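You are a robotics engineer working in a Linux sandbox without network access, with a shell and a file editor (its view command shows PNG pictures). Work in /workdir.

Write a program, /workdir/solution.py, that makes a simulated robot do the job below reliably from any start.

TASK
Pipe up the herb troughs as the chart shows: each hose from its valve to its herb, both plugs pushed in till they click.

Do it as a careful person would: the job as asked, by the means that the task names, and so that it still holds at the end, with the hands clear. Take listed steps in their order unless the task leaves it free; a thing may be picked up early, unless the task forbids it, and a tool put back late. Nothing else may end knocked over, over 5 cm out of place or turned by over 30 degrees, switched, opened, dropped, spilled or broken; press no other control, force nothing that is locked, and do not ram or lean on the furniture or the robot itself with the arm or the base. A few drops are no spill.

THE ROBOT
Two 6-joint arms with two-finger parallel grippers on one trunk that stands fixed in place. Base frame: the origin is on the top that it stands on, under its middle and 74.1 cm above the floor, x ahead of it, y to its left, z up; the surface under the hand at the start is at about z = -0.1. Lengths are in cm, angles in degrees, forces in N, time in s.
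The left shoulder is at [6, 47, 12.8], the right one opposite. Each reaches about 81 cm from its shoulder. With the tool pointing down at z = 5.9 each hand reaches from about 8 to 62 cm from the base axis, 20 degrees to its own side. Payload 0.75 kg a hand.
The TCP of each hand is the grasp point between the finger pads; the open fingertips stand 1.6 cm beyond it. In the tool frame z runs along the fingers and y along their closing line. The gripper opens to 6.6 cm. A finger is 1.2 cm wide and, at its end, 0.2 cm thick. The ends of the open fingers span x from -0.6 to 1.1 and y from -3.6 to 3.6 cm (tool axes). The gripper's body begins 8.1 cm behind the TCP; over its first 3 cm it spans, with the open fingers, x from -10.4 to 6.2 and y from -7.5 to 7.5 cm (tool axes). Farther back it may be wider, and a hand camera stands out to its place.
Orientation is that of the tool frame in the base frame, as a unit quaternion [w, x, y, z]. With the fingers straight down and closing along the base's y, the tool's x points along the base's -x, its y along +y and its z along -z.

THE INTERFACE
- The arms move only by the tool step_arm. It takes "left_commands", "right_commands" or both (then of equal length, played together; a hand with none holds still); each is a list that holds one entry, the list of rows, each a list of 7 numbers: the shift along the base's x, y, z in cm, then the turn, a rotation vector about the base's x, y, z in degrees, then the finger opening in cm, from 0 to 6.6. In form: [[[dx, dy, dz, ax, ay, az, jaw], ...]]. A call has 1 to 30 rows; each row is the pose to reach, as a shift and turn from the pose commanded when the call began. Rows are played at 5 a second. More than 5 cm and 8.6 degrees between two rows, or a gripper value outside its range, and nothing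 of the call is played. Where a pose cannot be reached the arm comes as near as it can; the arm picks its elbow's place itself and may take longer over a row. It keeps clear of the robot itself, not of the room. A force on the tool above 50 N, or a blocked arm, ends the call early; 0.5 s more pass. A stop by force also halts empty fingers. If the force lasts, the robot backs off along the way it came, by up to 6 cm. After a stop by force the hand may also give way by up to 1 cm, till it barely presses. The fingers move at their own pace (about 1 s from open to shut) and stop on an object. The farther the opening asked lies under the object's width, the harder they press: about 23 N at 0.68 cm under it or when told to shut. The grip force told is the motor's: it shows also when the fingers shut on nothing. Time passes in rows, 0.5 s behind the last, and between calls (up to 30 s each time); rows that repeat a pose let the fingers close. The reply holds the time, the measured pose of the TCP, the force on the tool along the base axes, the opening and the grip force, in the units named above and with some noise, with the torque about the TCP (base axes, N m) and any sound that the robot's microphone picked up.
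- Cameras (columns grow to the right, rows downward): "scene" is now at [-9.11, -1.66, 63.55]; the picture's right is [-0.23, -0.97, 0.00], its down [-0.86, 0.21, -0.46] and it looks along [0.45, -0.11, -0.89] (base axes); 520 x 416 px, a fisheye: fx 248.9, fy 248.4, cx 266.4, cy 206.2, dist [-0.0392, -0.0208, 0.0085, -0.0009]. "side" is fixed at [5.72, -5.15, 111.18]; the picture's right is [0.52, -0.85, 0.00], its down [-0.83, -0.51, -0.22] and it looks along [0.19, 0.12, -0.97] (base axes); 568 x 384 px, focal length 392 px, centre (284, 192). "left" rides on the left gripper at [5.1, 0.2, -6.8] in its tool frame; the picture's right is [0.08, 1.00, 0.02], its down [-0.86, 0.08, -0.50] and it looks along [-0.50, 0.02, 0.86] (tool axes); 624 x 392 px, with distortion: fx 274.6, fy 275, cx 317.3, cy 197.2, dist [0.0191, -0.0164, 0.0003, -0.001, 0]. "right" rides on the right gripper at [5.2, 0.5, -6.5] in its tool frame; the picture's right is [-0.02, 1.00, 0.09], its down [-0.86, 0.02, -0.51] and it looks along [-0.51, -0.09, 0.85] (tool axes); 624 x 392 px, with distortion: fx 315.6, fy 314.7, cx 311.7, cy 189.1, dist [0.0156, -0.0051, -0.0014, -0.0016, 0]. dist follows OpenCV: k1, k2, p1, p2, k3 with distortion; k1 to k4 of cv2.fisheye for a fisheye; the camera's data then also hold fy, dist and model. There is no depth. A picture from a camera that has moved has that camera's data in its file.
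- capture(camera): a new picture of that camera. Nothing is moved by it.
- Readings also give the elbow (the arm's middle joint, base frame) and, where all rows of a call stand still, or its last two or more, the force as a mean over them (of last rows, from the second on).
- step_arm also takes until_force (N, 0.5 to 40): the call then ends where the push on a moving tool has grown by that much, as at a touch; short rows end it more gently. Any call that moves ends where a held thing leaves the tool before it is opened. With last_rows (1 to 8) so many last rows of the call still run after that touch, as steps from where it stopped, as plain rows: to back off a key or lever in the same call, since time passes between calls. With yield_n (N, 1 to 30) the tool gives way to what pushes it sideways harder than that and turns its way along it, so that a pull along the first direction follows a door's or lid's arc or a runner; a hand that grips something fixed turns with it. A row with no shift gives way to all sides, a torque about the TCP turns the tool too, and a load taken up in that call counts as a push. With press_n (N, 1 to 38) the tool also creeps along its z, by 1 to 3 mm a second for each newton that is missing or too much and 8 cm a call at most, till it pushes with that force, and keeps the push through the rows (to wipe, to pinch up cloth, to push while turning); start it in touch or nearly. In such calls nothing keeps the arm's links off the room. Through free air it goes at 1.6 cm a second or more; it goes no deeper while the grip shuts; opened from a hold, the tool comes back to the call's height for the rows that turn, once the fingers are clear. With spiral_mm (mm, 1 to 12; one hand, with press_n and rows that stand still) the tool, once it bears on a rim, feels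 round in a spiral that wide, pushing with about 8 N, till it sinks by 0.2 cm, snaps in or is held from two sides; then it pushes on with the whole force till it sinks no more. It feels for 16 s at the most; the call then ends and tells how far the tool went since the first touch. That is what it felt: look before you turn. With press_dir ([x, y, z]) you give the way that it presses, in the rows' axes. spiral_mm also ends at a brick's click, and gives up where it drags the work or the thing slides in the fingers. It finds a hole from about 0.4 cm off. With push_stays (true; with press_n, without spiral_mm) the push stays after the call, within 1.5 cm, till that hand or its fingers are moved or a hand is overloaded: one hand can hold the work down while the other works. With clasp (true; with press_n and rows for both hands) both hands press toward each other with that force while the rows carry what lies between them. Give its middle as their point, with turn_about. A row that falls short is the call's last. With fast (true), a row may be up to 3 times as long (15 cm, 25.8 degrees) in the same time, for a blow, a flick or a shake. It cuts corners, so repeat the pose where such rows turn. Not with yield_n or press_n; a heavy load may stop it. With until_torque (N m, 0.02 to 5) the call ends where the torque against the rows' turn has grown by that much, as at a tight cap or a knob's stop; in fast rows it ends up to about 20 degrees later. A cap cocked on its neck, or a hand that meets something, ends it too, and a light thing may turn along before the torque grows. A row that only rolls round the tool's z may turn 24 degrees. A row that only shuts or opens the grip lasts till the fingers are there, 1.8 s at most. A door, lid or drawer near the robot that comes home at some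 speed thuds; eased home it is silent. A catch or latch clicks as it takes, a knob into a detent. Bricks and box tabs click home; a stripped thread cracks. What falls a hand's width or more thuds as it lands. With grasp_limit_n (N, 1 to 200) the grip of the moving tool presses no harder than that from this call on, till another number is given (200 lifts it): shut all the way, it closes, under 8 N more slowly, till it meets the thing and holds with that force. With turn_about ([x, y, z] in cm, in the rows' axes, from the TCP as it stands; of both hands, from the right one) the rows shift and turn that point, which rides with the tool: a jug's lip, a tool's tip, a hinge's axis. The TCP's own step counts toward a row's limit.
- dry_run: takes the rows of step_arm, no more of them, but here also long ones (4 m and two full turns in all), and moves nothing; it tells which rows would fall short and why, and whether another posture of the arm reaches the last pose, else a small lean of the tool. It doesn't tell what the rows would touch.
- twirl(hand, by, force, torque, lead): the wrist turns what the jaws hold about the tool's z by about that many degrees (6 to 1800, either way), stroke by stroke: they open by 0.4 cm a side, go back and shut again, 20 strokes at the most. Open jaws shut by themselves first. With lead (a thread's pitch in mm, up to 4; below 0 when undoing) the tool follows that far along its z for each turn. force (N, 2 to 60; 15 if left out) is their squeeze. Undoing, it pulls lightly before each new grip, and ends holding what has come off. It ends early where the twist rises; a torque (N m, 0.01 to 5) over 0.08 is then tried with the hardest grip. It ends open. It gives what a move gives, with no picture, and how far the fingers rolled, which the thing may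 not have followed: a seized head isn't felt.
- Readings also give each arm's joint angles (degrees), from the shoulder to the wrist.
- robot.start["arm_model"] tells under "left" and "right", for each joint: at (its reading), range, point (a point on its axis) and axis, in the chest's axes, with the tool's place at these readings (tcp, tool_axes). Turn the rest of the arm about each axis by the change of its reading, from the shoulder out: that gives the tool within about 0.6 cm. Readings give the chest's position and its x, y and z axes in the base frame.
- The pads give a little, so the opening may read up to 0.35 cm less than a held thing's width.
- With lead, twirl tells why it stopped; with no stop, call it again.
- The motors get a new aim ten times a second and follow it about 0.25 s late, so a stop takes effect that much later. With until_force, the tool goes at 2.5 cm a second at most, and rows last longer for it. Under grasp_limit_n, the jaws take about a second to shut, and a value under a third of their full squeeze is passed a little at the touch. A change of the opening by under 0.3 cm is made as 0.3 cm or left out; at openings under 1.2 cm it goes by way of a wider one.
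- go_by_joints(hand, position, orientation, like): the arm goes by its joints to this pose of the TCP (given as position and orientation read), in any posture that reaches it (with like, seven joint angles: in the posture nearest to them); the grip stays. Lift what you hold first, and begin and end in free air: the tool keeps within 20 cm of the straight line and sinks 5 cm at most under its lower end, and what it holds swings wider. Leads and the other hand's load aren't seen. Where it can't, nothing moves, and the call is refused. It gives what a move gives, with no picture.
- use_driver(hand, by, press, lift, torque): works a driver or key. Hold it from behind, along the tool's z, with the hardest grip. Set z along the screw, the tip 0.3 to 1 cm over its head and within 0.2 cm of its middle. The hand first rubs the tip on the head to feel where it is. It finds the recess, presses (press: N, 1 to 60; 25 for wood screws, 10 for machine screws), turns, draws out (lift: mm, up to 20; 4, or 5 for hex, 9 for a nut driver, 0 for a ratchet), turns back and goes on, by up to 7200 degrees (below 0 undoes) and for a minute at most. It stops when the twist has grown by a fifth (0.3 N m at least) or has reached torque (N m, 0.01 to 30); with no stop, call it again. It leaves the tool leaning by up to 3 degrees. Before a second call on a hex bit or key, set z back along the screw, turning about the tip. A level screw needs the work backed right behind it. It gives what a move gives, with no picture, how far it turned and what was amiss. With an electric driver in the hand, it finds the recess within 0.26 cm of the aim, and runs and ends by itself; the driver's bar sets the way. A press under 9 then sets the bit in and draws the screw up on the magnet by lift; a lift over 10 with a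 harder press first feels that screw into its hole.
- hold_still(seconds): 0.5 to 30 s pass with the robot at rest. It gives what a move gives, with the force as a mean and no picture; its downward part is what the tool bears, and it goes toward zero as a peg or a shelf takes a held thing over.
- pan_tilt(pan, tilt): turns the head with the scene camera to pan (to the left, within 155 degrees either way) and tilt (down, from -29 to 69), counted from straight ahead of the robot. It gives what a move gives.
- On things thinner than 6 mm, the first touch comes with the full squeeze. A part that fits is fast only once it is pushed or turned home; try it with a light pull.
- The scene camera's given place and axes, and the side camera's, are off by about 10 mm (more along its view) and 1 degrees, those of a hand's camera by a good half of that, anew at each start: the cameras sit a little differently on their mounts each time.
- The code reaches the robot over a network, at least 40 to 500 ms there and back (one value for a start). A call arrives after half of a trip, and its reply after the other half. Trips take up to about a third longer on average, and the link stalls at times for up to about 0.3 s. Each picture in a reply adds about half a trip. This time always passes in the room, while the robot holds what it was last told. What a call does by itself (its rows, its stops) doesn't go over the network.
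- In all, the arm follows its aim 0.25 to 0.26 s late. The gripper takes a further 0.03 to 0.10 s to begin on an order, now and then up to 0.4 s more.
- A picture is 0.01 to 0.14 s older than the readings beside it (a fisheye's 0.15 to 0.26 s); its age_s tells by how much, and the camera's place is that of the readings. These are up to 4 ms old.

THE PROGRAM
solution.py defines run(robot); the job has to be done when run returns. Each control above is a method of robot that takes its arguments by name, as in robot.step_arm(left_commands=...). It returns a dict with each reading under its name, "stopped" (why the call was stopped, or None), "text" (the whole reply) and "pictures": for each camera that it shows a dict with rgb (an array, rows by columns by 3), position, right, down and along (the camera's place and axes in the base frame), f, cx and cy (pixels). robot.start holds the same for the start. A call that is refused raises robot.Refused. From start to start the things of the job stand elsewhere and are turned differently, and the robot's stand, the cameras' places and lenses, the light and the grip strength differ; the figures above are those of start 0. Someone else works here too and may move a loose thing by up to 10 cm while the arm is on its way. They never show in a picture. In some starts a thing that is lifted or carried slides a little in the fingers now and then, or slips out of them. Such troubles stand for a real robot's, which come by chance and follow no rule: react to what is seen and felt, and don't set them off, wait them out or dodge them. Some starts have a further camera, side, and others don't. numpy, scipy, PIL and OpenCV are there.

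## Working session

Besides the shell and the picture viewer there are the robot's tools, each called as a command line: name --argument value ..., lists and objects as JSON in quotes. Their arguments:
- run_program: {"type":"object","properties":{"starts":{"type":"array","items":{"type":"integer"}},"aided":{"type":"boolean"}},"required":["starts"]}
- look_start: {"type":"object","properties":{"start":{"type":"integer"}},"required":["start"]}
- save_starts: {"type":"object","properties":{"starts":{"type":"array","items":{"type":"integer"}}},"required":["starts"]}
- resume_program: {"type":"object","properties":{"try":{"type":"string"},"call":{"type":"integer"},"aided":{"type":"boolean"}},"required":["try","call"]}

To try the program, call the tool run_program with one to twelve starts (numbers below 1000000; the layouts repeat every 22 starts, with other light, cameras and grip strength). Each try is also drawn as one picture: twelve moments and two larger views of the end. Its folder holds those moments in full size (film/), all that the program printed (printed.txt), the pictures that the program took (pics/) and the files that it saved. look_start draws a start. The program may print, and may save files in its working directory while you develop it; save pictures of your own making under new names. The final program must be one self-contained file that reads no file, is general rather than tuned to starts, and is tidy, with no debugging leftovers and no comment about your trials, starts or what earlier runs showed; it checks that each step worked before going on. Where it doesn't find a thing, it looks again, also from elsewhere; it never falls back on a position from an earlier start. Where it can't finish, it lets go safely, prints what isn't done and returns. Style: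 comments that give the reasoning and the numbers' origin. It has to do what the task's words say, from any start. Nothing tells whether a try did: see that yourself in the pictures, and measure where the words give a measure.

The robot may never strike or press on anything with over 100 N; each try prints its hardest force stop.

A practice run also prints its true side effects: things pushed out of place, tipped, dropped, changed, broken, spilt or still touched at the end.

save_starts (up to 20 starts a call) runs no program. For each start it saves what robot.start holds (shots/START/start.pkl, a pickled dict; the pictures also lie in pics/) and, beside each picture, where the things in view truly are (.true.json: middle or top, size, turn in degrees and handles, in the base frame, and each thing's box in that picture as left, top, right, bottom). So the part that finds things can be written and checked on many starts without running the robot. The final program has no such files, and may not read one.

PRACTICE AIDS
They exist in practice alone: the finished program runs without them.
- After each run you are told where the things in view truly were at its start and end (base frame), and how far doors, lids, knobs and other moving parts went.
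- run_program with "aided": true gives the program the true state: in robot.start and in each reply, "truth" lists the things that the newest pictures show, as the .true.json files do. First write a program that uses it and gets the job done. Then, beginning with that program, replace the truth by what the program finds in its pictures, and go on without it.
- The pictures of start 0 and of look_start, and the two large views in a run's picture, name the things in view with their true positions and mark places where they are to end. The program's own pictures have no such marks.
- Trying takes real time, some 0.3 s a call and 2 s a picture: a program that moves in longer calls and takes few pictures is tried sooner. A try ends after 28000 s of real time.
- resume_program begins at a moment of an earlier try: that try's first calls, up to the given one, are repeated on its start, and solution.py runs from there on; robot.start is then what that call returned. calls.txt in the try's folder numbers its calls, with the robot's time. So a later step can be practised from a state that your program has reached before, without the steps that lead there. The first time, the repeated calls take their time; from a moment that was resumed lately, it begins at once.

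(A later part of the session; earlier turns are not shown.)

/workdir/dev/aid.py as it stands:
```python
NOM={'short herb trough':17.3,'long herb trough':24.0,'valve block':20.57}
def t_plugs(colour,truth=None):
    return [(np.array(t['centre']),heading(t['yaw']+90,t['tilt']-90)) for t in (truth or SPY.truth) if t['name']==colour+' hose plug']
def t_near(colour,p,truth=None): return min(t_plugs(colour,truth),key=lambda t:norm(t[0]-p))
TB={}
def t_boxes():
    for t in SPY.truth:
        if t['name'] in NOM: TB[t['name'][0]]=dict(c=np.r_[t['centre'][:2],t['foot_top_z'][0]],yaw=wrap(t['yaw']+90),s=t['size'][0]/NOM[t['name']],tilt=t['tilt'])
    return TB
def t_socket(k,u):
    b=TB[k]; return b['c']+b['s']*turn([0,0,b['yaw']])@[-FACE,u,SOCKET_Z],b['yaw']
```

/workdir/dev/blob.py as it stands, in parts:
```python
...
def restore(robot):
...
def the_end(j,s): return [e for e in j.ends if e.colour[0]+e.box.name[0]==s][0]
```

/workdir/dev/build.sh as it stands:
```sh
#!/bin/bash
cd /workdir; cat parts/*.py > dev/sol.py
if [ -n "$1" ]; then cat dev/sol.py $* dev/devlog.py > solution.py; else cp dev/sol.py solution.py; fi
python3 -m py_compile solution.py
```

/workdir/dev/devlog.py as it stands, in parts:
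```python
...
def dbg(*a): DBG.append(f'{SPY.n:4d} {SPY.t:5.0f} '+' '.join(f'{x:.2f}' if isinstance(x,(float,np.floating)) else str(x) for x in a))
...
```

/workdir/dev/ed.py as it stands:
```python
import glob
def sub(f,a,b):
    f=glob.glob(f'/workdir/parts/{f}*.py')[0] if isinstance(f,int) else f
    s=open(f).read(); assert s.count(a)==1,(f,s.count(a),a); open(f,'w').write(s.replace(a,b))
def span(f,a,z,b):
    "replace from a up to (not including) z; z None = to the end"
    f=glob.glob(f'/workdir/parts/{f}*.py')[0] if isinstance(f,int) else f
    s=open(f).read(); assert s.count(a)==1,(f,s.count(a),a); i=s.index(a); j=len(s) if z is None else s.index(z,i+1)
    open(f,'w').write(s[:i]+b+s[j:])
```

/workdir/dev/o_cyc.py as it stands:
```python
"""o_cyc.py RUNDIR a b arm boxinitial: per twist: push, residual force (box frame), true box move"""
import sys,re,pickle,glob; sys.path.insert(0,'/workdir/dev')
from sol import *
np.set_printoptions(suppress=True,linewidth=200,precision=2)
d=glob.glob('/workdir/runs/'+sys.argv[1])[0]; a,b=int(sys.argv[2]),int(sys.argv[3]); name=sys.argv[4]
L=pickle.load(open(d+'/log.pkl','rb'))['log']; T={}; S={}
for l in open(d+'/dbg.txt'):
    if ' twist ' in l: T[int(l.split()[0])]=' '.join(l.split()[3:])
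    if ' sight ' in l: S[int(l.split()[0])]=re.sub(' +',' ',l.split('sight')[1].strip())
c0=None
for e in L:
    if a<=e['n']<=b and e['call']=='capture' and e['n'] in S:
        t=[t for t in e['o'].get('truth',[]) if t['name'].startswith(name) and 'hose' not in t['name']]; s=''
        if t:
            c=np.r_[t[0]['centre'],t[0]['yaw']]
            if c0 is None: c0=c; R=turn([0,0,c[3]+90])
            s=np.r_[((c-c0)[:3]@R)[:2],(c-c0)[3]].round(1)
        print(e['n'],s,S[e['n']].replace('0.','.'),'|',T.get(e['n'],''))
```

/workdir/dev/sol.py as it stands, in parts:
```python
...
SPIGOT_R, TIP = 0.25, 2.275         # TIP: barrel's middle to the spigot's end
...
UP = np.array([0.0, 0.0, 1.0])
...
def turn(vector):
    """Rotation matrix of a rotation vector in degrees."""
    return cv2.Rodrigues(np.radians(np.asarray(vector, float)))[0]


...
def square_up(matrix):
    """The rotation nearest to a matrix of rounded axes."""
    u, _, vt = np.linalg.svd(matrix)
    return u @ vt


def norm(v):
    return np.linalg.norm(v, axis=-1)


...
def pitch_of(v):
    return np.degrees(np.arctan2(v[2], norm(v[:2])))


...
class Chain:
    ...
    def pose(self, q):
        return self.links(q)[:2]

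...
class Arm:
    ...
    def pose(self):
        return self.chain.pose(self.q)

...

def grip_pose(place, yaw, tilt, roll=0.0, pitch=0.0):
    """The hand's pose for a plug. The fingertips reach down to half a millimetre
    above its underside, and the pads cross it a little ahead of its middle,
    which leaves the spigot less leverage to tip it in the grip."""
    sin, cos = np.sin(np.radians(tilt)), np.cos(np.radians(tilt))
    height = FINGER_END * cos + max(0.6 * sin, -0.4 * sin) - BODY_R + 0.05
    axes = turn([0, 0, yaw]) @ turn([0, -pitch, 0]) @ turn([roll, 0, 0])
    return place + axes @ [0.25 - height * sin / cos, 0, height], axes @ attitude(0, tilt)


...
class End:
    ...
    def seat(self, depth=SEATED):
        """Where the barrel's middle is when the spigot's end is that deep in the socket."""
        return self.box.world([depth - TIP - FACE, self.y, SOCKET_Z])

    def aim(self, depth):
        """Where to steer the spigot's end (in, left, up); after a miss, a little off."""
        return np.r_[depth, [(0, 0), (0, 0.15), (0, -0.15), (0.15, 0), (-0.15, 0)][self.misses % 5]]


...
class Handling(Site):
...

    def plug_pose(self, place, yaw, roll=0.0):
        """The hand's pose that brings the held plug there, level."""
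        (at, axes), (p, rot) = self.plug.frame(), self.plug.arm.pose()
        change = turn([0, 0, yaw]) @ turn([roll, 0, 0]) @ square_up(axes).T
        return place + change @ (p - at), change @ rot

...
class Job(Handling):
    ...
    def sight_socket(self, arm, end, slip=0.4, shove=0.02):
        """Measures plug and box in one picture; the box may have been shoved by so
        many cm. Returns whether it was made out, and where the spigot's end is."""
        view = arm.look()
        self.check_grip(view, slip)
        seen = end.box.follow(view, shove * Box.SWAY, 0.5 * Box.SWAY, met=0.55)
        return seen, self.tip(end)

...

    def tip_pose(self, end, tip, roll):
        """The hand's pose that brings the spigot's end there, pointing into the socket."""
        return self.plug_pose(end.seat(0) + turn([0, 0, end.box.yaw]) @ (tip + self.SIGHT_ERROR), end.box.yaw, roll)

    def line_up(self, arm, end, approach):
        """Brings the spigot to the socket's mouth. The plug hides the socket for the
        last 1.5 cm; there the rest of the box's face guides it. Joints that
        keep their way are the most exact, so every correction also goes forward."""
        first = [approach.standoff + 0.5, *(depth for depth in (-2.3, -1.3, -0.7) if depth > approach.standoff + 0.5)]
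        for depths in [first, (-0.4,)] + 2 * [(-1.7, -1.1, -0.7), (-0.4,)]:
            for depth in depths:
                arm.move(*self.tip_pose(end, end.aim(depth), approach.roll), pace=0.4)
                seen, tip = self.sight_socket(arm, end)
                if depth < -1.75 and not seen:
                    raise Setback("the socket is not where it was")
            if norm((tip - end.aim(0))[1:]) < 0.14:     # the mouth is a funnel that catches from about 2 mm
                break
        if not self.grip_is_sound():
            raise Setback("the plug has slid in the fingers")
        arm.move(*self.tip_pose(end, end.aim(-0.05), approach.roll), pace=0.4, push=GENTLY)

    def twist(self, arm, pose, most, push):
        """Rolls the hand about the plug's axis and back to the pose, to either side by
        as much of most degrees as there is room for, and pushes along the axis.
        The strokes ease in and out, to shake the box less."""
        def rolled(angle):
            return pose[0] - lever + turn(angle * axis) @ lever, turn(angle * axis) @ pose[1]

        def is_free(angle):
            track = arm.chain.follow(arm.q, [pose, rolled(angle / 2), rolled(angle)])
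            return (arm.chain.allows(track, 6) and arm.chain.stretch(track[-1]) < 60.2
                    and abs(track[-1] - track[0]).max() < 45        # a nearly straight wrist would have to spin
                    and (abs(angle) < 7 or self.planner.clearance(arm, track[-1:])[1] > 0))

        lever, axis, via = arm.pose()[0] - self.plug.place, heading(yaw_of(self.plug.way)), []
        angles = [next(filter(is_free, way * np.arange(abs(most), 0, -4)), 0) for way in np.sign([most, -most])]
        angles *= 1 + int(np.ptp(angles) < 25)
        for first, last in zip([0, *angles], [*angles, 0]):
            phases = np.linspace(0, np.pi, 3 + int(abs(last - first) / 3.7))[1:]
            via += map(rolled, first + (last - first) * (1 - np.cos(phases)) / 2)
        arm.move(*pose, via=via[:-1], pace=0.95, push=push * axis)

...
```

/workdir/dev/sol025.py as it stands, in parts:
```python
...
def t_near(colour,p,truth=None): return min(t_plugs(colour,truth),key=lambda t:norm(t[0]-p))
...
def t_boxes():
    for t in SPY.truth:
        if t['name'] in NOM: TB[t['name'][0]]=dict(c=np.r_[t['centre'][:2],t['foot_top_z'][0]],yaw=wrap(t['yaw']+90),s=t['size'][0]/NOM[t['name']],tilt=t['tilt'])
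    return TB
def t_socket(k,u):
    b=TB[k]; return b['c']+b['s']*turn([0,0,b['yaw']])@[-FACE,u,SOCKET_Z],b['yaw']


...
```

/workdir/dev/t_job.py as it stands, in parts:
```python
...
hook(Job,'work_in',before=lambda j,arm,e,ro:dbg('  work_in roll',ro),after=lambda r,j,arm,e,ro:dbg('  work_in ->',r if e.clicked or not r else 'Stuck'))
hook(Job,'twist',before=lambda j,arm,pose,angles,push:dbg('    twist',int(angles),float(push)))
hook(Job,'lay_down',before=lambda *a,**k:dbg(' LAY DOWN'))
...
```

```bash
cd /workdir
cat dev/x.sh dev/xo.sh; cut -c1-200 dev/x.py | head -40; cut -c1-220 dev/state.py
```

```text
#!/bin/bash
/workdir/dev/build.sh dev/aid.py dev/t_job.py dev/blob.py ${1:-dev/t_x.py}
#!/bin/bash
# shows the newest (resumed) run's output and renames its folder
d=$(ls -d /workdir/runs/* | tail -1); grep -h -v -E "${1:- fit | sight |moveerr}" $d/dbg.txt | cut -c1-220; [[ $d == *start* ]] && mv $d ${d/_start/_x}; true
from fake import *
import re
R=pickle.load(open('/workdir/runs/024_start22/dry.pkl','rb')); J=job(22); arm=J.arms[1]
X=np.arange(44,3,-1.5); D=[]
for tilt,yaw,y,o in R:
    m=re.search(r'\(row (\d+): ([^;]*); short by ([\d.]+)',o.get('right hand would fall short',''))
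    if m and 'body' in m[2] and y<-20:
        x=X[int(m[1])-1]+min(float(m[3]),1.5); p=np.array([x,y,1.2]); r=attitude(yaw,tilt)
        tr=arm.chain.follow(arm.chain.at,between([arm.chain.pose(arm.chain.at),(p+[15,0,10],r),(p,r)],3,6))
        pts=p+HAND[:,:3]@r.T; g=norm(pts-np.clip(pts,[6,-47,-5],[6,-47,13]))-HAND[:,3]
        print(tilt,yaw,y,f'{x:.1f} r{norm(p[:2]-[6,-47]):.1f} j3 {tr[-1][2] if tr is not None else 0:.0f} gap {g.min():.1f} b{g.argmin()}',end=' | ' if len(D)%3<2 else '\n'); D.append(1)
"""state.py RUNDIR CALL: freezes the Job's state after that call into dev/blob.py (use restore(robot) in a resumed test)"""
import sys,base64,zlib,copy; sys.path.insert(0,'/workdir/dev')
from replay import *
d=rundir(sys.argv[1]); n=int(sys.argv[2]); m=module(d+'/solution.py'); J=[]
init=m.Job.__init__
def i2(s,r): J.append(s); init(s,r)
m.Job.__init__=i2
S={}
def freeze():
    j=J[0]; pick=lambda o,ks:{k:copy.deepcopy(getattr(o,k)) for k in ks.split() if hasattr(o,k)}
    st={k:v for k,v in R.start.items() if k not in('text',)}; st['pictures']={c:{a:b for a,b in p.items() if a!='rgb'} for c,p in st['pictures'].items()}
    S.update(start=st,x=j.belief.x.copy(),cov=j.belief.cov.copy(),arms=[(pick(a,'way q_read aim jaw opening table_colour bias'),pick(a.friction,'state cov')) for a in j.arms],
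      boxes=[pick(b,'filled labels marks home aside') for b in j.boxes],ends=[(e.colour,j.boxes.index(e.box),e.y,pick(e,'clicked pulled setbacks misses')) for e in j.ends],
      plug=(j.plug.colour,j.plug.arm and j.plug.arm.name),TB=m.TB,truth=m.SPY.truth)
class R2(Replay):
    def __getattr__(s,k):
        f=Replay.__getattr__(s,k)
        def g(**kw):
            if s.k>=n: freeze(); raise Done()
            return f(**kw)
        return g
R=R2(d)
try: m.run(R)
except Done: pass
open('/workdir/dev/blob.py','w').write('BLOB='+repr(base64.b64encode(zlib.compress(pickle.dumps(S))))+'''
def restore(robot):
    import base64,zlib,pickle
    S=pickle.loads(zlib.decompress(base64.b64decode(BLOB))); robot.start=S['start']; j=Job(robot); robot.truth=S['truth']; TB.update(S['TB'])
    n=len(S['x']); j.belief.x[:n]=S['x']; j.belief.cov[:n,:n]=S['cov']
    for a,(u,v) in zip(j.arms,S['arms']): a.__dict__.update(u); a.friction.__dict__.update(v)
    for b,u in zip(j.boxes,S['boxes']): b.__dict__.update(u)
    for c,k,y,u in S['ends']: j.ends.append(End(c,j.boxes[k],y)); j.ends[-1].__dict__.update(u)
    j.plug.colour=S['plug'][0]; j.plug.arm=S['plug'][1] and j.arms[S['plug'][1]=='right']
    return j
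def the_end(j,s): return [e for e in j.ends if e.colour[0]+e.box.name[0]==s][0]
''')
print('ok',S['plug'])
```

```bash
cd /workdir; python3 dev/state.py 040_start63 291 2>&1 | tail -1 | cut -c1-200; cp dev/blob.py dev/blob_63_291.py
python3 - <<'E'
import sys; sys.path.insert(0,'/workdir/dev')
from ed import *
sub(60,"def twist(self, arm, pose, most, push):","def twist(self, arm, pose, most, push, down=0.0):")
sub(60,"pace=0.95, push=push * axis)","pace=0.95, push=push * axis - down * UP)")
E
sed -i "s/before=lambda j,arm,pose,angles,push:dbg('    twist',int(angles),float(push))/before=lambda j,arm,pose,angles,push,down=0:dbg('    twist',int(angles),f'd{down:.1f}',float(push))/" dev/t_job.py
cat > dev/t_x.py <<'E'
def tbox(e):
    t_boxes(); so,yaw=t_socket(e.box.name[0],e.y); return np.r_[so[:2],yaw]
def test(robot):
    j=restore(robot); e=the_end(j,'rs'); arm=j.plug.arm; roll=0
    j.sight_socket(arm,e); b0=tbox(e); R=turn([0,0,e.box.yaw]); hand=arm.pose()[0]
    plan=[(2,0)]*2+[(2,1.5)]*4+[(3,3)]*5+[(4,4.5)]*5+[(5,6)]*4
    for step,(push,down) in enumerate(plan):
        seen,tip=j.sight_socket(arm,e,slip=1,shove=0.04+0.5*norm(arm.pose()[0]-hand)); hand=arm.pose()[0]
        tp,td=t_near('red',j.plug.place)
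        dbg('X tip',tip,'box',(tbox(e)-b0)@R,'tilt %.1f pitch %.1f/%.0f'%(j.plug.tilt,pitch_of(j.plug.way),pitch_of(td)),'next',push,down)
        if arm.heard_click: break
        inside=tip[0]>.1
        j.twist(arm,j.tip_pose(e,tip+[.05,0,0] if inside else e.aim(.1),roll),(22 if inside or step>1 else 8)*(-1)**step,push,down)
E
dev/x.sh
```

```text
ok ('red', 'left')
```

resume_program --try "040_start63" --call 291 --aided true

```text
start 63: the program ran to its end; ended at 622 s after 53 calls; force stops 0; side effects: drip red hose a is still touched; picture: runs/041_start63/film.png
truly, at the start (base frame, cm): drip hose with red plugs middle [24.0, 28.1, 0.0]; red hose plug middle [36.4, 35.7, 0.4], turned -77.0 degrees; red hose plug middle [34.8, 22.6, 0.4], turned -82.0 degrees; drip hose with blue plugs middle [32.4, 5.3, 0.0]; blue hose plug middle [43.3, 11.0, 0.4], turned -81.0 degrees; blue hose plug middle [45.0, 1.4, 0.4], turned -89.0 degrees; drip hose with yellow plugs middle [28.1, -5.1, 0.0]; yellow hose plug middle [40.0, 0.0, 0.4], turned -88.0 degrees; yellow hose plug middle [39.8, -10.4, 0.4], turned -91.0 degrees; drip hose with white plugs middle [22.6, -9.5, 0.2]; white hose plug middle [33.2, -5.1, 0.4], turned -98.0 degrees; white hose plug middle [35.4, -14.0, 0.4], turned -89.0 degrees; drip hose with orange plugs middle [24.0, -30.7, 0.0]; orange hose plug middle [35.3, -24.8, 0.4], turned -93.0 degrees; orange hose plug middle [36.1, -38.3, 0.4], turned -100.0 degrees; long herb trough middle [51.0, -23.2, 6.2], turned -110.0 degrees
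truly, at the end (base frame, cm): drip hose with red plugs middle [39.7, 17.7, 1.3]; red hose plug middle [50.5, 26.4, 4.1], turned -54.0 degrees; red hose plug middle [48.6, 20.1, 0.4], turned -38.0 degrees; drip hose with blue plugs middle [46.6, 12.5, 3.1]; blue hose plug middle [45.6, 33.3, 4.2], turned -52.0 degrees; blue hose plug middle [55.2, -3.0, 4.2], turned -41.0 degrees; drip hose with yellow plugs middle [24.6, -9.7, 0.0]; yellow hose plug middle [35.1, -4.4, 0.4], turned -87.0 degrees; yellow hose plug middle [36.8, -9.5, 0.4], turned -69.0 degrees; drip hose with white plugs middle [23.6, -11.1, 0.2]; white hose plug middle [35.3, -6.0, 0.4], turned -88.0 degrees; white hose plug middle [35.3, -13.9, 0.4], turned -80.0 degrees; drip hose with orange plugs middle [24.0, -30.7, 0.0]; orange hose plug middle [35.3, -24.8, 0.4], turned -93.0 degrees; orange hose plug middle [36.1, -38.3, 0.4], turned -100.0 degrees; short herb trough middle [52.9, 33.4, 6.0], turned -54.0 degrees
```

```bash
cd /workdir; dev/xo.sh " fit | sight |moveerr|twist"
```

```text
   2     0 X tip [-0.07 -0.09  0.04] box [0. 0. 0.] tilt 34.2 pitch -0.1/0 next 2 0
   5   492 X tip [ 0.09  0.09 -0.01] box [ 0.16 -0.13  1.  ] tilt 34.4 pitch -0.2/0 next 2 0
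   8   500 X tip [ 0.08  0.09 -0.03] box [ 0.24 -0.19  1.  ] tilt 34.4 pitch -0.1/0 next 2 1.50
  11   508 X tip [ 0.15  0.05 -0.05] box [ 0.24 -0.19  1.  ] tilt 34.3 pitch 0.3/1 next 2 1.50
  14   516 X tip [ 0.26  0.05 -0.03] box [ 0.35 -0.4   2.  ] tilt 33.8 pitch 0.6/1 next 2 1.50
  17   524 X tip [ 0.36  0.03 -0.03] box [ 0.4  -0.32  2.  ] tilt 33.6 pitch 0.3/1 next 2 1.50
  20   532 X tip [ 0.38  0.05 -0.02] box [ 0.35 -0.4   2.  ] tilt 33.1 pitch 0.6/1 next 3 3
  23   540 X tip [ 0.45  0.05 -0.04] box [ 0.49 -0.37  2.  ] tilt 32.2 pitch 1.1/2 next 3 3
  26   548 X tip [ 0.49  0.06 -0.02] box [ 0.57 -0.45  3.  ] tilt 30.7 pitch 1.4/2 next 3 3
  29   556 X tip [ 0.53  0.04 -0.02] box [ 0.57 -0.45  3.  ] tilt 27.0 pitch 3.5/5 next 3 3
  32   564 X tip [ 0.57  0.02 -0.01] box [ 0.57 -0.45  3.  ] tilt 23.7 pitch 3.2/5 next 3 3
  35   572 X tip [ 0.59  0.03 -0.02] box [ 0.65 -0.5   3.  ] tilt 21.3 pitch 2.4/4 next 4 4.50
  38   581 X tip [ 0.63  0.02 -0.01] box [ 0.65 -0.5   3.  ] tilt 19.6 pitch 1.6/2 next 4 4.50
  41   589 X tip [ 0.71  0.02 -0.04] box [ 0.73 -0.58  4.  ] tilt 18.0 pitch 1.6/2 next 4 4.50
  44   597 X tip [ 0.74  0.02 -0.01] box [ 0.82 -0.63  4.  ] tilt 17.0 pitch 1.1/2 next 4 4.50
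  47   606 X tip [ 0.81  0.02 -0.03] box [ 0.82 -0.63  4.  ] tilt 15.6 pitch 1.4/2 next 4 4.50
  50   614 X tip [ 0.86  0.03 -0.04] box [ 0.95 -0.6   4.  ] tilt 14.8 pitch 0.9/2 next 5 6
  51   620    heard snap
  53   622 X tip [ 0.96  0.01 -0.08] box [ 1.01 -0.52  4.  ] tilt 13.2 pitch 1.7/3 next 5 6
  53   622 END cpu 5.58 pics 19
```

```bash
cd /workdir
python3 - <<'E'
import sys; sys.path.insert(0,'/workdir/dev')
from ed import *
sub(60,'''    def plug_pose(self, place, yaw, roll=0.0):
        """The hand's pose that brings the held plug there, level."""''','''    def plug_pose(self, place, yaw, roll=0.0, pitch=0.0):
        """The hand's pose that brings the held plug there."""''')
sub(60,"change = turn([0, 0, yaw]) @ turn([roll, 0, 0]) @ square_up(axes).T","change = plug_axes(yaw, pitch, roll) @ square_up(axes).T")
sub(50,"axes = turn([0, 0, yaw]) @ turn([0, -pitch, 0]) @ turn([roll, 0, 0])","axes = plug_axes(yaw, pitch, roll)")
sub(50,"def grip_pose(",'''def plug_axes(yaw, pitch, roll):
    return turn([0, 0, yaw]) @ turn([0, -pitch, 0]) @ turn([roll, 0, 0])


def grip_pose(''')
span(60,"    def tip_pose(self, end, tip, roll):","    def line_up(",'''    def tip_pose(self, end, tip, roll):
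        """The hand's pose that brings the spigot's end there, pointing into the socket.
        Once in, the plug takes its slope from the socket, within some degrees of play;
        levelling it against that would only turn it in the fingers, more each time."""
        pitch = np.clip(pitch_of(self.plug.way), -2, 3) if tip[0] > 0.3 else 0.0
        place = end.seat(0) + turn([0, 0, end.box.yaw]) @ (tip + self.SIGHT_ERROR) - TIP * np.radians(pitch) * UP
        return self.plug_pose(place, end.box.yaw, roll, pitch)

''')
E
sed -i 's/plan=.*/plan=[(2,0)]*2+[(2,1.5)]*3+[(3,3)]*3+[(4,4.5)]*5+[(5,6)]*6/' dev/t_x.py; dev/x.sh
```

```text
(no output)
```

resume_program --try "040_start63" --call 291 --aided true

```text
start 63: the program ran to its end; ended at 628 s after 56 calls; force stops 0; side effects: drip red hose a is still touched; picture: runs/042_start63/film.png
truly, at the start (base frame, cm): drip hose with red plugs middle [24.0, 28.1, 0.0]; red hose plug middle [36.4, 35.7, 0.4], turned -77.0 degrees; red hose plug middle [34.8, 22.6, 0.4], turned -82.0 degrees; drip hose with blue plugs middle [32.4, 5.3, 0.0]; blue hose plug middle [43.3, 11.0, 0.4], turned -81.0 degrees; blue hose plug middle [45.0, 1.4, 0.4], turned -89.0 degrees; drip hose with yellow plugs middle [28.1, -5.1, 0.0]; yellow hose plug middle [40.0, 0.0, 0.4], turned -88.0 degrees; yellow hose plug middle [39.8, -10.4, 0.4], turned -91.0 degrees; drip hose with white plugs middle [22.6, -9.5, 0.2]; white hose plug middle [33.2, -5.1, 0.4], turned -98.0 degrees; white hose plug middle [35.4, -14.0, 0.4], turned -89.0 degrees; drip hose with orange plugs middle [24.0, -30.7, 0.0]; orange hose plug middle [35.3, -24.8, 0.4], turned -93.0 degrees; orange hose plug middle [36.1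, -38.3, 0.4], turned -100.0 degrees; long herb trough middle [51.0, -23.2, 6.2], turned -110.0 degrees
truly, at the end (base frame, cm): drip hose with red plugs middle [39.6, 17.9, 1.2]; red hose plug middle [50.4, 26.5, 4.1], turned -56.0 degrees; red hose plug middle [48.5, 20.2, 0.4], turned -38.0 degrees; drip hose with blue plugs middle [46.6, 12.5, 3.3]; blue hose plug middle [45.4, 33.4, 4.2], turned -52.0 degrees; blue hose plug middle [55.2, -3.0, 4.2], turned -41.0 degrees; drip hose with yellow plugs middle [24.6, -9.7, 0.0]; drip hose with white plugs middle [23.6, -11.1, 0.2]; white hose plug middle [35.3, -13.9, 0.4], turned -80.0 degrees; drip hose with orange plugs middle [24.0, -30.7, 0.0]; orange hose plug middle [35.3, -24.8, 0.4], turned -93.0 degrees; orange hose plug middle [36.1, -38.3, 0.4], turned -100.0 degrees; short herb trough middle [52.7, 33.4, 6.0], turned -54.0 degrees; valve block middle [58.9, 1.6, 4.4], turned -38.0 degrees; long herb trough middle [51.0, -23.2, 6.2], turned -110.0 degrees
```

```bash
cd /workdir; dev/xo.sh " fit | sight |moveerr|twist"; python3 dev/o_cyc.py 040_start39 551 640 v | cut -c1-120 | sed -E 's/ +/ /g'
```

```text
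   2     0 X tip [-0.05 -0.1   0.04] box [0. 0. 0.] tilt 34.2 pitch -0.1/0 next 2 0
   5   492 X tip [ 0.08  0.11 -0.02] box [ 0.16 -0.13  1.  ] tilt 34.4 pitch -0.2/0 next 2 0
   8   500 X tip [ 0.09  0.09 -0.05] box [ 0.19 -0.27  1.  ] tilt 34.3 pitch 0.1/0 next 2 1.50
  11   508 X tip [ 0.18  0.07 -0.05] box [ 0.19 -0.27  1.  ] tilt 34.1 pitch 0.2/0 next 2 1.50
  14   516 X tip [ 0.28  0.07 -0.03] box [ 0.27 -0.35  2.  ] tilt 33.7 pitch 0.2/0 next 2 1.50
  17   524 X tip [ 0.38  0.06 -0.04] box [ 0.35 -0.4   2.  ] tilt 33.4 pitch 0.7/1 next 3 3
  20   532 X tip [ 0.46  0.06 -0.02] box [ 0.35 -0.4   2.  ] tilt 32.0 pitch 2.1/2 next 3 3
  23   540 X tip [ 0.53  0.05 -0.03] box [ 0.35 -0.4   2.  ] tilt 31.3 pitch 2.8/3 next 3 3
  26   548 X tip [ 0.56  0.06 -0.01] box [ 0.35 -0.4   2.  ] tilt 30.6 pitch 3.6/4 next 4 4.50
  29   556 X tip [ 0.58  0.05 -0.02] box [ 0.57 -0.45  3.  ] tilt 28.3 pitch 5.4/6 next 4 4.50
  32   564 X tip [ 0.61  0.03 -0.01] box [ 0.57 -0.45  3.  ] tilt 26.2 pitch 5.2/6 next 4 4.50
  35   572 X tip [ 0.65  0.02 -0.03] box [ 0.62 -0.37  3.  ] tilt 24.5 pitch 4.9/5 next 4 4.50
  38   580 X tip [ 0.69  0.02 -0.01] box [ 0.7  -0.42  3.  ] tilt 23.7 pitch 3.7/4 next 4 4.50
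  41   588 X tip [ 0.72  0.03 -0.03] box [ 0.7  -0.42  3.  ] tilt 23.6 pitch 3.2/3 next 5 6
  44   596 X tip [ 0.77  0.02 -0.01] box [ 0.7  -0.42  3.  ] tilt 23.2 pitch 3.5/4 next 5 6
  47   604 X tip [ 0.81  0.03 -0.02] box [ 0.84 -0.41  4.  ] tilt 22.9 pitch 3.2/4 next 5 6
  50   612 X tip [0.83 0.04 0.01] box [ 0.84 -0.41  4.  ] tilt 22.6 pitch 3.5/4 next 5 6
  53   620 X tip [ 0.9   0.02 -0.02] box [ 0.84 -0.41  4.  ] tilt 22.6 pitch 3.1/3 next 5 6
  54   627    heard snap
  56   628 X tip [0.95 0.02 0.02] box [ 0.84 -0.41  4.  ] tilt 22.6 pitch 3.2/4 next 5 6
  56   628 END cpu 4.18 pics 20
561 [0. 0. 0.] [-1.79 -.68 2.32] true [-2.23 -.5 2. ] yaw -1 pitch -2 | 
563 [0. 0. 0.] [-2.53 -.58 .58] true [-2.01 -.26 .42] yaw 0 pitch 1 | 
565 [0. 0. 0.] [-1.5 .04 -.34] true [-1.02 .21 -.42] yaw -2 pitch 0 | 
567 [0. 0. 0.] [-.77 .13 -.24] true [-.38 .27 -.32] yaw -2 pitch 0 | 
569 [0. 0. 0.] [-.51 .14 -.06] true [-.1 .27 -.22] yaw -2 pitch 0 | 
571 [0. 0. 0.] [-1.47 .27 -.01] true [-1.08 .43 -.12] yaw -2 pitch 0 | 
573 [0. 0. 0.] [-1.13 .23 -.06] true [-.73 .39 -.18] yaw -1 pitch 1 | 
575 [0. 0. 0.] [-.55 .13 -.34] true [-.38 .17 -.32] yaw -1 pitch 0 | 
577 [0. 0. 0.] [-.36 2.02 . ] true [-.24 .03 -.12] yaw -1 pitch 0 | 
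579 [0. 0. 0.] [-2.84 .38 -.32] true [-1.76 -1.78 -.42] yaw 1 pitch 0 | 
581 [0. 0. 0.] [-1.14 .02 .44] true [-.07 -2.13 -.02] yaw 0 pitch 0 | 
583 [0. 0. 0.] [-2.21 .21 -.1 ] true [-.13 -1.96 -.42] yaw -1 pitch 0 | 
585 [ 1.2 -0.4 -5. ] [-.51 .39 -.13] true [-.07 -1.9 -.42] yaw 1 pitch 0 | 
587 [ 1.6 -0.5 -7. ] [ .08 .34 -.09] true [-.12 -2.01 -.28] yaw 4 pitch 1 | 8 2.00
590 [ 2.1 -0.6 -9. ] [ .92 -1.67 .23] true [-.27 -2.99 .02] yaw 5 pitch 1 | 
592 [ 2.1 -0.6 -9. ] [ .71 -1.16 -.01] true [-1.04 -2.61 -.22] yaw 3 pitch 0 | 
594 [ 2.1 -0.6 -9. ] [ .68 -1.24 -.46] true [-1.77 -1.99 -.42] yaw 5 pitch 0 | 
596 [ 2.1 -0.6 -9. ] [ .65 -1.19 -.76] true [-2.47 -1.51 -.72] yaw 7 pitch 0 | 
597 [ 2.1 -0.6 -9. ] [ .5 -.79 -.77] true [-2.47 -1.51 -.72] yaw 7 pitch 0 | 22 -2.50
599 [ 2.1 -0.6 -9. ] [ .42 -1.05 -.94] true [-2.45 -1.65 -.92] yaw 7 pitch 0 | 22 -2.50
601 [ 2.1 -0.6 -9. ] [ .44 -.68 -1.23] true [-2.53 -1.63 -1.22] yaw 6 pitch 0 | 22 -2.50
604 [ 2.1 -0.6 -9. ] [ .48 -.78 -1.38] true [-2.65 -1.79 -1.42] yaw 6 pitch 0 | 22 -2.50
607 [ 2.1 -0.6 -9. ] [-2.61 -1.76 -1.99] true [-2.99 -1.95 -1.86] yaw 5 pitch -1 | 
610 [ 2.1 -0.6 -9. ] [-1.22 .06 .7 ] true [-1.96 -.21 .36] yaw 2 pitch 2 | 
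612 [ 2.1 -0.6 -9. ] [-1.14 -.23 .02] true [-1.92 -.41 -.18] yaw 4 pitch 1 | 
614 [ 2.1 -0.6 -9. ] [-.65 -.06 .19] true [-1.44 -.27 -.08] yaw 4 pitch 1 | 
616 [ 2.1 -0.6 -9. ] [-.1 -.02 .1 ] true [-.88 -.19 -.08] yaw 4 pitch 1 | 8 2.00
619 [ 2.1 -0.6 -9. ] [ .39 -.33 .2 ] true [-.48 -.53 -.08] yaw 3 pitch 1 | 
621 [ 2.1 -0.6 -9. ] [ .38 -.22 -.27] true [-1.4 -.55 -.42] yaw 4 pitch 0 | 
623 [ 2.1 -0.6 -9. ] [ .11 -.18 -.81] true [-2.47 -.55 -.82] yaw 6 pitch 0 | 
624 [ 2.1 -0.6 -9. ] [ .09 -.16 -.8 ] true [-2.47 -.55 -.82] yaw 6 pitch 0 | 
627 [ 2.1 -0.6 -9. ] [-1.69 -.08 .12] true [-4.25 -.58 -.08] yaw 6 pitch 1 | 
629 [ 2.1 -0.6 -9. ] [-2.16 .12 -.15] true [-3.97 -.55 -.28] yaw 6 pitch 1 | 
631 [ 2.1 -0.6 -9. ] [-.78 . -.1 ] true [-2.62 -.47 -.18] yaw 5 pitch 1 | 
633 [ 2.1 -0.6 -9. ] [.01 .01 .04] true [-1.84 -.43 -.08] yaw 5 pitch 1 | 8 2.00
635 [ 2.1 -0.6 -9. ] [ .52 -.43 -.02] true [-1.3 -.71 -.14] yaw 5 pitch 2 | 
636 [ 2.1 -0.6 -9. ] [ .53 -.43 -.02] true [-1.3 -.71 -.14] yaw 5 pitch 2 | 22 -2.50
639 [ 2.1 -0.6 -9. ] [-.32 -.37 -.83] true [-1.5 -.39 -.86] yaw 3 pitch -1 | 
```

```bash
cd /workdir; dev/d.sh 39 500 582 "Plug|sight|moveerr" | cut -c1-100 | head -50; grep -n "def follow" -A22 parts/30_view.py
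```

```text
500 CONNECT the red plug at the valve 7.62 [10.75 40. -2.3 2. ]
518 p170 valve NO .40/15 z1.3 err [-.15 -.29 -.19 -1.51]
520 p171 valve NO .47/19 z1.1 err [-.16 -.29 -.19 -1.51]
520 PRINT the red plug at the valve: the socket is not where it was
520 LAY DOWN
536 CANDS p172 wv(34,-4,30) bv(25,12,-100) yv(30,-3,50) rv(40,11,-30)
536 FETCH the red plug at the valve [39.71 11.1 .41]
538 WAY red p173 [. . . .]
538 PICK left red [39.83 11.15 .77 -30.94 2.25] .00 17
548 shut 1.27
548 gripped 1.27 [.31 . 1.06 . -16.92]
551 CONNECT the red plug at the valve 7.62 [10.92 40. -2.3 2. ]
561 p179 valve ok .65/17 z1.1 err [-.15 -.26 -.17 -1.48]
563 p180 valve ok .80/25 z1.5 err [.16 -.81 -.17 -3.34]
565 p181 valve ok .75/24 z1.0 err [.11 -.81 -.17 -3. ]
567 p182 valve ok .74/19 z.5 err [.14 -.83 -.17 -2.66]
569 p183 valve ok .80/15 z.5 err [.16 -.86 -.17 -2.62]
571 p184 valve ok .82/22 z.4 err [.17 -.86 -.17 -2.43]
573 p185 valve ok .82/22 z.5 err [.2 -.86 -.17 -2.32]
575 p186 valve ok .90/20 z1.0 err [.16 -.8 -.17 -1.34]
577 p187 valve ok .73/22 z3.9 err [-.91 -2.26 -.17 .42]
579 p188 valve ok .68/28 z1.6 err [-.72 -2.99 -.16 -1.41]
581 p189 valve ok .75/16 z1.6 err [-.79 -2.97 -.16 -1.81]
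208:    def follow(self, view, drift, jump, met):
209-        """Measures the thing again. Mostly it has only drifted; that it has jumped is
210-        believed only if this fits clearly better. Tells whether it was made out."""
211-        view.belief.loosen(self.pose, drift)
212-        fit, steady = best_fit(view, self), view.belief.cov.copy()
213-        if fit.met < 0.8:
214-            view.belief.loosen(self.pose, jump)
215-            jumped = best_fit(view, self)
216-            if jumped.met > fit.met + 0.08 and jumped.worth > fit.worth + 3:
217-                fit = jumped
218-            else:
219-                view.belief.cov = steady
220-        return fit.accept(met, 5)
221-
222-
223-class Fit:
224-    """Moves a thing and the camera, within what the belief allows, until the
225-    thing's outlines lie on the picture's edges. The unknowns z are counted in
226-    the belief's standard deviations."""
227-
228-    def __init__(self, view, thing, seed=0):
229-        self.view, self.thing, self.belief = view, thing, view.belief
230-        self.index = np.r_[view.index, thing.index].astype(int)
```

```bash
cd /workdir; sed -n 95,361p parts/30_view.py; (timeout 570 python3 dev/replay.py 040_start39 170 179 180 184 186 187 2>&1 | tail -3 | cut -c1-200)
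```

```text
            shear = np.clip(xy, -2, 2) @ k[[3, 2]]
            xy = xy * (1 + k[0] * r2 + k[1] * r2 ** 2 + k[4] * r2 ** 3 + 2 * shear[..., None]) + r2 * k[[3, 2]]
        return xy * self.f + self.centre

    def rays(self, pixels):
        matrix = np.array([[self.f[0], 0, self.centre[0]], [0, self.f[1], self.centre[1]], [0, 0, 1]])
        undistort = cv2.fisheye.undistortPoints if self.fisheye else cv2.undistortPoints
        xy = undistort(np.array(pixels, float).reshape(-1, 1, 2), matrix, self.dist).reshape(-1, 2)
        return unit(np.c_[xy, np.ones(len(xy))] @ self.rot.T)

    def on_level(self, pixels, z):
        rays = self.rays(pixels)
        return self.p + rays * ((z - self.p[2]) / np.minimum(rays[:, 2:], -1e-3))

    def sample(self, image, points):
        return pixels_at(image, self.project(points))

    def fill(self, points, grow=0):
        """Mask of the points' convex hull in the picture."""
        mask = np.zeros(self.grey.shape, np.uint8)
        corners = np.clip(self.project(points), -20000, 20000).round().astype(np.int32)
        cv2.fillConvexPoly(mask, cv2.convexHull(corners), 1)
        return widen(mask, grow)


def pixels_at(image, uv):
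    """The image at subpixel places, zero outside it."""
    image, uv = np.asarray(image, np.float32), np.asarray(uv, np.float32)
    rows = uv.reshape(uv.shape[0] if uv.ndim > 2 else 1, -1, 2)
    return cv2.remap(image, rows, None, cv2.INTER_LINEAR).reshape(uv.shape[:-1] + image.shape[2:])


def widen(mask, by):
    disc = cv2.getStructuringElement(cv2.MORPH_ELLIPSE, (2 * by + 1, 2 * by + 1))
    return cv2.dilate(mask.astype(np.uint8), disc) > 0


def blur(image, sigma):
    return cv2.GaussianBlur(np.asarray(image, np.float32), (0, 0), sigma)


def blobs(mask, least):
    """The pixels (column, row) of each patch of a mask, the largest first."""
    count, labels = cv2.connectedComponents(mask.astype(np.uint8))
    areas = np.bincount(labels.ravel())
    return [np.argwhere(labels == k)[:, ::-1] for k in np.argsort(-areas) if k and areas[k] >= least]


def colour_masks(rgb):
    """Sorts pixels by colour, the table being (1, 1, 1). The limits lie in the
    gaps between the parts' clusters of hue and saturation."""
    hue, saturation, value = np.moveaxis(cv2.cvtColor(rgb, cv2.COLOR_RGB2HSV), -1, 0)
    hue = (hue + 60) % 360 - 60
    strong = (saturation > 0.42) & (value > 0.16)
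    warm = strong & (hue > -22) & (hue < 33)
    red = rgb[..., 1] < 0.36 * rgb[..., 0]
    return {"red": warm & (red | (hue < 6)),
            "orange": warm & ~red & (hue >= 6),
            "yellow": strong & (hue >= 33) & (hue < 65),
            "blue": strong & (hue > 205) & (hue < 240) & (saturation > 0.5),
            "white": (saturation < 0.42) & (rgb[..., 2] > 0.45) & (rgb[..., 2] > 0.9 * value),
            "clay": warm,
            "black": value < 0.25,
            "green": (hue > 112) & (hue < 185) & (saturation > 0.18) & (value > 0.08) & (value < 1.0)}


# Weights of red, green and blue that bring a colour out and are blind to the
# table and its shadows. Being linear, they leave a blurred edge in its place.
TINTS = {"red": (1, -0.5, -0.5), "orange": (1, 0, -1), "yellow": (0.3, 0.7, -1), "blue": (-1, 0, 1),
         "white": (0, 0, 1), "clay": (1, -0.5, -0.5), "green": (-0.8, 1, -0.2)}
TINT, DARK = 0, 1       # the two feature images in which a thing's edges are sought


class Thing:
    """Something whose pose is learnt from its outlines in a picture. A subclass
    gives colour, index (its entries in the belief), frame() and edges()."""

    def world(self, points):
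        origin, axes = self.frame()
        return origin + np.asarray(points, float) @ axes.T

    def outline(self, view, feature, corners, count, sign=1, beside=(), before=()):
        """Edge points round a convex part, as rows of place (3), outward normal in
        the picture (2) and feature. The feature falls outward if sign is 1.
        Only points are kept that show beside, or before, the other parts given."""
        corners = np.asarray(corners, float)
        uv = view.project(self.world(corners)).astype(np.float32)
        ring = cv2.convexHull(uv, returnPoints=False).ravel()
        starts, sides = corners[ring], corners[np.roll(ring, -1)] - corners[ring]
        rays = unit(self.world(starts) - view.p)
        swept = np.r_[0, np.cumsum(norm(np.roll(rays, -1, axis=0) - rays))]
        at = np.interp((np.arange(count) + 0.5) / count * swept[-1], swept, np.arange(len(swept)))
        k = at.astype(int)
        points = starts[k] + sides[k] * (at - k)[:, None]
        uv = view.project(self.world(points))
        normals = unit(view.project(self.world(points + 0.01 * unit(sides[k]))) - uv)[:, ::-1] * [sign, -sign]
        shown = np.ones(count, bool)
        for part in beside:
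            shown &= pixels_at(view.fill(self.world(part), 1), uv) < 0.5
        for part in before:
            shown &= pixels_at(view.fill(self.world(part)), uv) > 0.5
        return np.c_[points, normals, np.full(count, feature)][shown]

    def features(self, view):
        """The tint and darkness images, scaled so that a proper edge is a step of 1."""
        own = view.masks[self.colour] & (~view.hidden | self.in_front)
        expected = own & view.fill(self.world(self.edges(view)[:, :3]))
        own = expected if expected.sum() > 60 else own
        if own.sum() < 20:
            return None
        tint = view.rgb @ np.float32(TINTS[self.colour])
        return np.array([tint / max(np.median(tint[own]), 0.02), -view.grey / np.median(view.grey[own])])

    def follow(self, view, drift, jump, met):
        """Measures the thing again. Mostly it has only drifted; that it has jumped is
        believed only if this fits clearly better. Tells whether it was made out."""
        view.belief.loosen(self.pose, drift)
        fit, steady = best_fit(view, self), view.belief.cov.copy()
        if fit.met < 0.8:
            view.belief.loosen(self.pose, jump)
            jumped = best_fit(view, self)
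            if jumped.met > fit.met + 0.08 and jumped.worth > fit.worth + 3:
                fit = jumped
            else:
                view.belief.cov = steady
        return fit.accept(met, 5)


class Fit:
    """Moves a thing and the camera, within what the belief allows, until the
    thing's outlines lie on the picture's edges. The unknowns z are counted in
    the belief's standard deviations."""

    def __init__(self, view, thing, seed=0):
        self.view, self.thing, self.belief = view, thing, view.belief
        self.index = np.r_[view.index, thing.index].astype(int)
        self.prior = self.belief.x[self.index].copy()
        self.root = np.linalg.cholesky(self.belief.cov[np.ix_(self.index, self.index)])
        self.z = np.zeros(len(self.index))
        ahead = (thing.frame()[0] - view.p) @ view.rot[:, 2] > 2
        self.features = thing.features(view) if ahead else None
        self.clear = ~view.hidden | thing.in_front
        self.met = self.seen = 0.0
        if self.features is not None:
            self.search(np.random.default_rng(seed))
            self.refine()
            self.suppose(0 * self.z)

    def suppose(self, z):
        self.belief.x[self.index] = self.prior + self.root @ z
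        self.view.place()

    def linearise(self):
        """The edge points, their pixels, and how these move with z."""
        def pixels(z):
            self.suppose(z)
            return self.view.project(self.thing.world(edges[:, :3]))

        self.suppose(self.z)
        edges = self.thing.edges(self.view)
        moved = np.stack([pixels(self.z + 1e-3 * e) for e in np.eye(len(self.z))], axis=-1)
        uv = pixels(self.z)
        return edges, uv, (moved - uv[..., None]) / 1e-3

    def search(self, rng):
        """Random search that narrows round by round (cross-entropy method). It
        scores poses on edge maps that are smeared as wide as the poses scatter."""
        near = self.clear & widen(self.view.masks[self.thing.colour], 7)
        slopes = [np.dstack(np.gradient(blur(image, 1.0))[::-1] * near) for image in self.features]
        slopes = [np.clip(np.dstack([-slope, slope]) - 0.04, 0, 0.25) for slope in slopes]
        ways, scatter = None, 2.0 * np.eye(6)
        for step in range(16):
            edges, uv, jac = self.linearise()
            inside = (abs(uv / self.view.centre - 1) < 1.1).all(axis=1)
            if inside.sum() < 8:
                return
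            edges, uv, jac = edges[inside], uv[inside], jac[inside]
            if ways is None:    # a rigid thing's picture can change in six ways only
                ways = np.linalg.svd(jac.reshape(-1, len(self.z)), full_matrices=False)[2][:6]
            trials = rng.multivariate_normal(np.zeros(6), scatter, 1500)
            shifts = np.moveaxis(jac @ ways.T @ trials.T, -1, 0)
            spread = np.median(norm(shifts[:100]))
            if spread < 1.5:
                return
            width = 1 + 2 * int(np.clip(0.35 * spread, 1, 25))
            facing = np.maximum(np.c_[edges[:, 3:5], -edges[:, 3:5]], 0)
            score = -0.1 * norm(self.z + trials @ ways) ** 2
            # Print has dark edges too, so the colour leads the first rounds.
            for feature in np.unique(edges[:, 5]).astype(int)[:1 + (step >= 3)]:
                own = edges[:, 5] == feature
                smeared = width * cv2.blur(cv2.blur(slopes[feature], (width, width)), (width, width))
                hits = np.einsum("tnk,nk->tn", pixels_at(smeared, (uv + shifts)[:, own]), facing[own])
                score += np.minimum(hits, 0.7).sum(axis=1)
            best = trials[np.argsort(-score)[:50]]
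            self.z += best[:20].mean(axis=0) @ ways
            scatter = 1.3 * np.cov(best.T)

    def refine(self):
        """Gauss-Newton steps towards the steepest fall across each edge point."""
        for reach in (5, 3, 2):
            edges, uv, jac = self.linearise()
            if len(edges) < 8:
                return
            normals = edges[:, 3:5]
            offsets = np.arange(-reach - 2, reach + 2.01, 0.5)
            track = uv[:, None] + offsets[:, None] * normals[:, None]
            visible = pixels_at(self.clear, track).min(axis=1) > 0.99
            track[..., 1] += edges[:, 5:] * len(self.clear)     # the feature images lie below one another
            # Three tracks side by side even out the grain.
            aside = (normals[:, ::-1] * [1, -1])[:, None]
            profile = np.mean([pixels_at(np.vstack(self.features), track + k * aside) for k in (-1, 0, 1)], axis=0)
            fall = -2 * ndimage.gaussian_filter1d(profile, 1.4, axis=1, order=1)
            k = 3 + (fall * np.exp(-0.5 * (offsets / reach) ** 2))[:, 3:-3].argmax(axis=1)
            low, peak, high = (fall[np.arange(len(k)), k + d] for d in (-1, 0, 1))
            gap = offsets[k] + 0.5 * np.clip(0.5 * (high - low) / np.maximum(2 * peak - low - high, 1e-6), -1, 1)
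            # A sharp unit step falls by about 0.35 a pixel; grain by under 0.03.
            trust = np.clip((peak - 0.03) / 0.09, 0, 1) * visible
            # An edge is good to half a pixel, and the models to half a millimetre.
            slack = np.hypot(0.5, 0.04 * self.view.f[0] / norm(self.thing.world(edges[:, :3]) - self.view.p))
            jac = np.einsum("ni,nij->nj", normals, jac)
            for _ in range(4):
                # Neighbouring points share their errors, so each counts a quarter.
                weight = 0.25 * trust / slack ** 2 / (1 + (2 * gap / (reach * slack)) ** 2)
                self.information = jac.T @ (jac * weight[:, None]) + np.eye(len(self.z))
                step = np.linalg.solve(self.information, jac.T @ (weight * gap) - self.z)
                self.z += step
                gap = gap - jac @ step
        self.seen = visible.sum()
        self.met = ((abs(gap) < 1.5 * slack) & (trust > 0.3)).sum() / max(self.seen, 1)
        self.dev = (edges, uv, gap, trust, visible, slack)

    @property
    def worth(self):
        """The edge points met, less a toll for straining the belief."""
        return self.met * self.seen - 0.3 * self.z @ self.z

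    def values(self, index):
        """What the fit makes of some of the belief's entries."""
        x = self.belief.x.copy()
        x[self.index] = self.prior + self.root @ self.z
        return x[index]

    def accept(self, met=0.5, seen=15):
        """Lets the belief learn from the fit, if that share of that many points was met."""
        if self.met < met or self.seen < seen:
            return False
        gain = np.linalg.solve(self.root, self.belief.cov[self.index]).T
        self.belief.x += gain @ self.z
        self.belief.cov -= gain @ (np.eye(len(self.z)) - np.linalg.inv(self.information)) @ gain.T
        self.belief.cov = (self.belief.cov + self.belief.cov.T) / 2
        self.view.place()
        return True


def best_fit(view, thing):
    """Fits the thing, searching anew while the fit is poor."""
    fits = [Fit(view, thing)]
    while len(fits) < 4 and fits[-1].met < 0.8:
        fits.append(Fit(view, thing, len(fits)))
    return max(fits, key=lambda fit: fit.worth)


def learn(view, thing, met=0.6, seen=15):
    """Tells whether the thing was found; if so, the belief has learnt from it."""
    return best_fit(view, thing).accept(met, seen)
```

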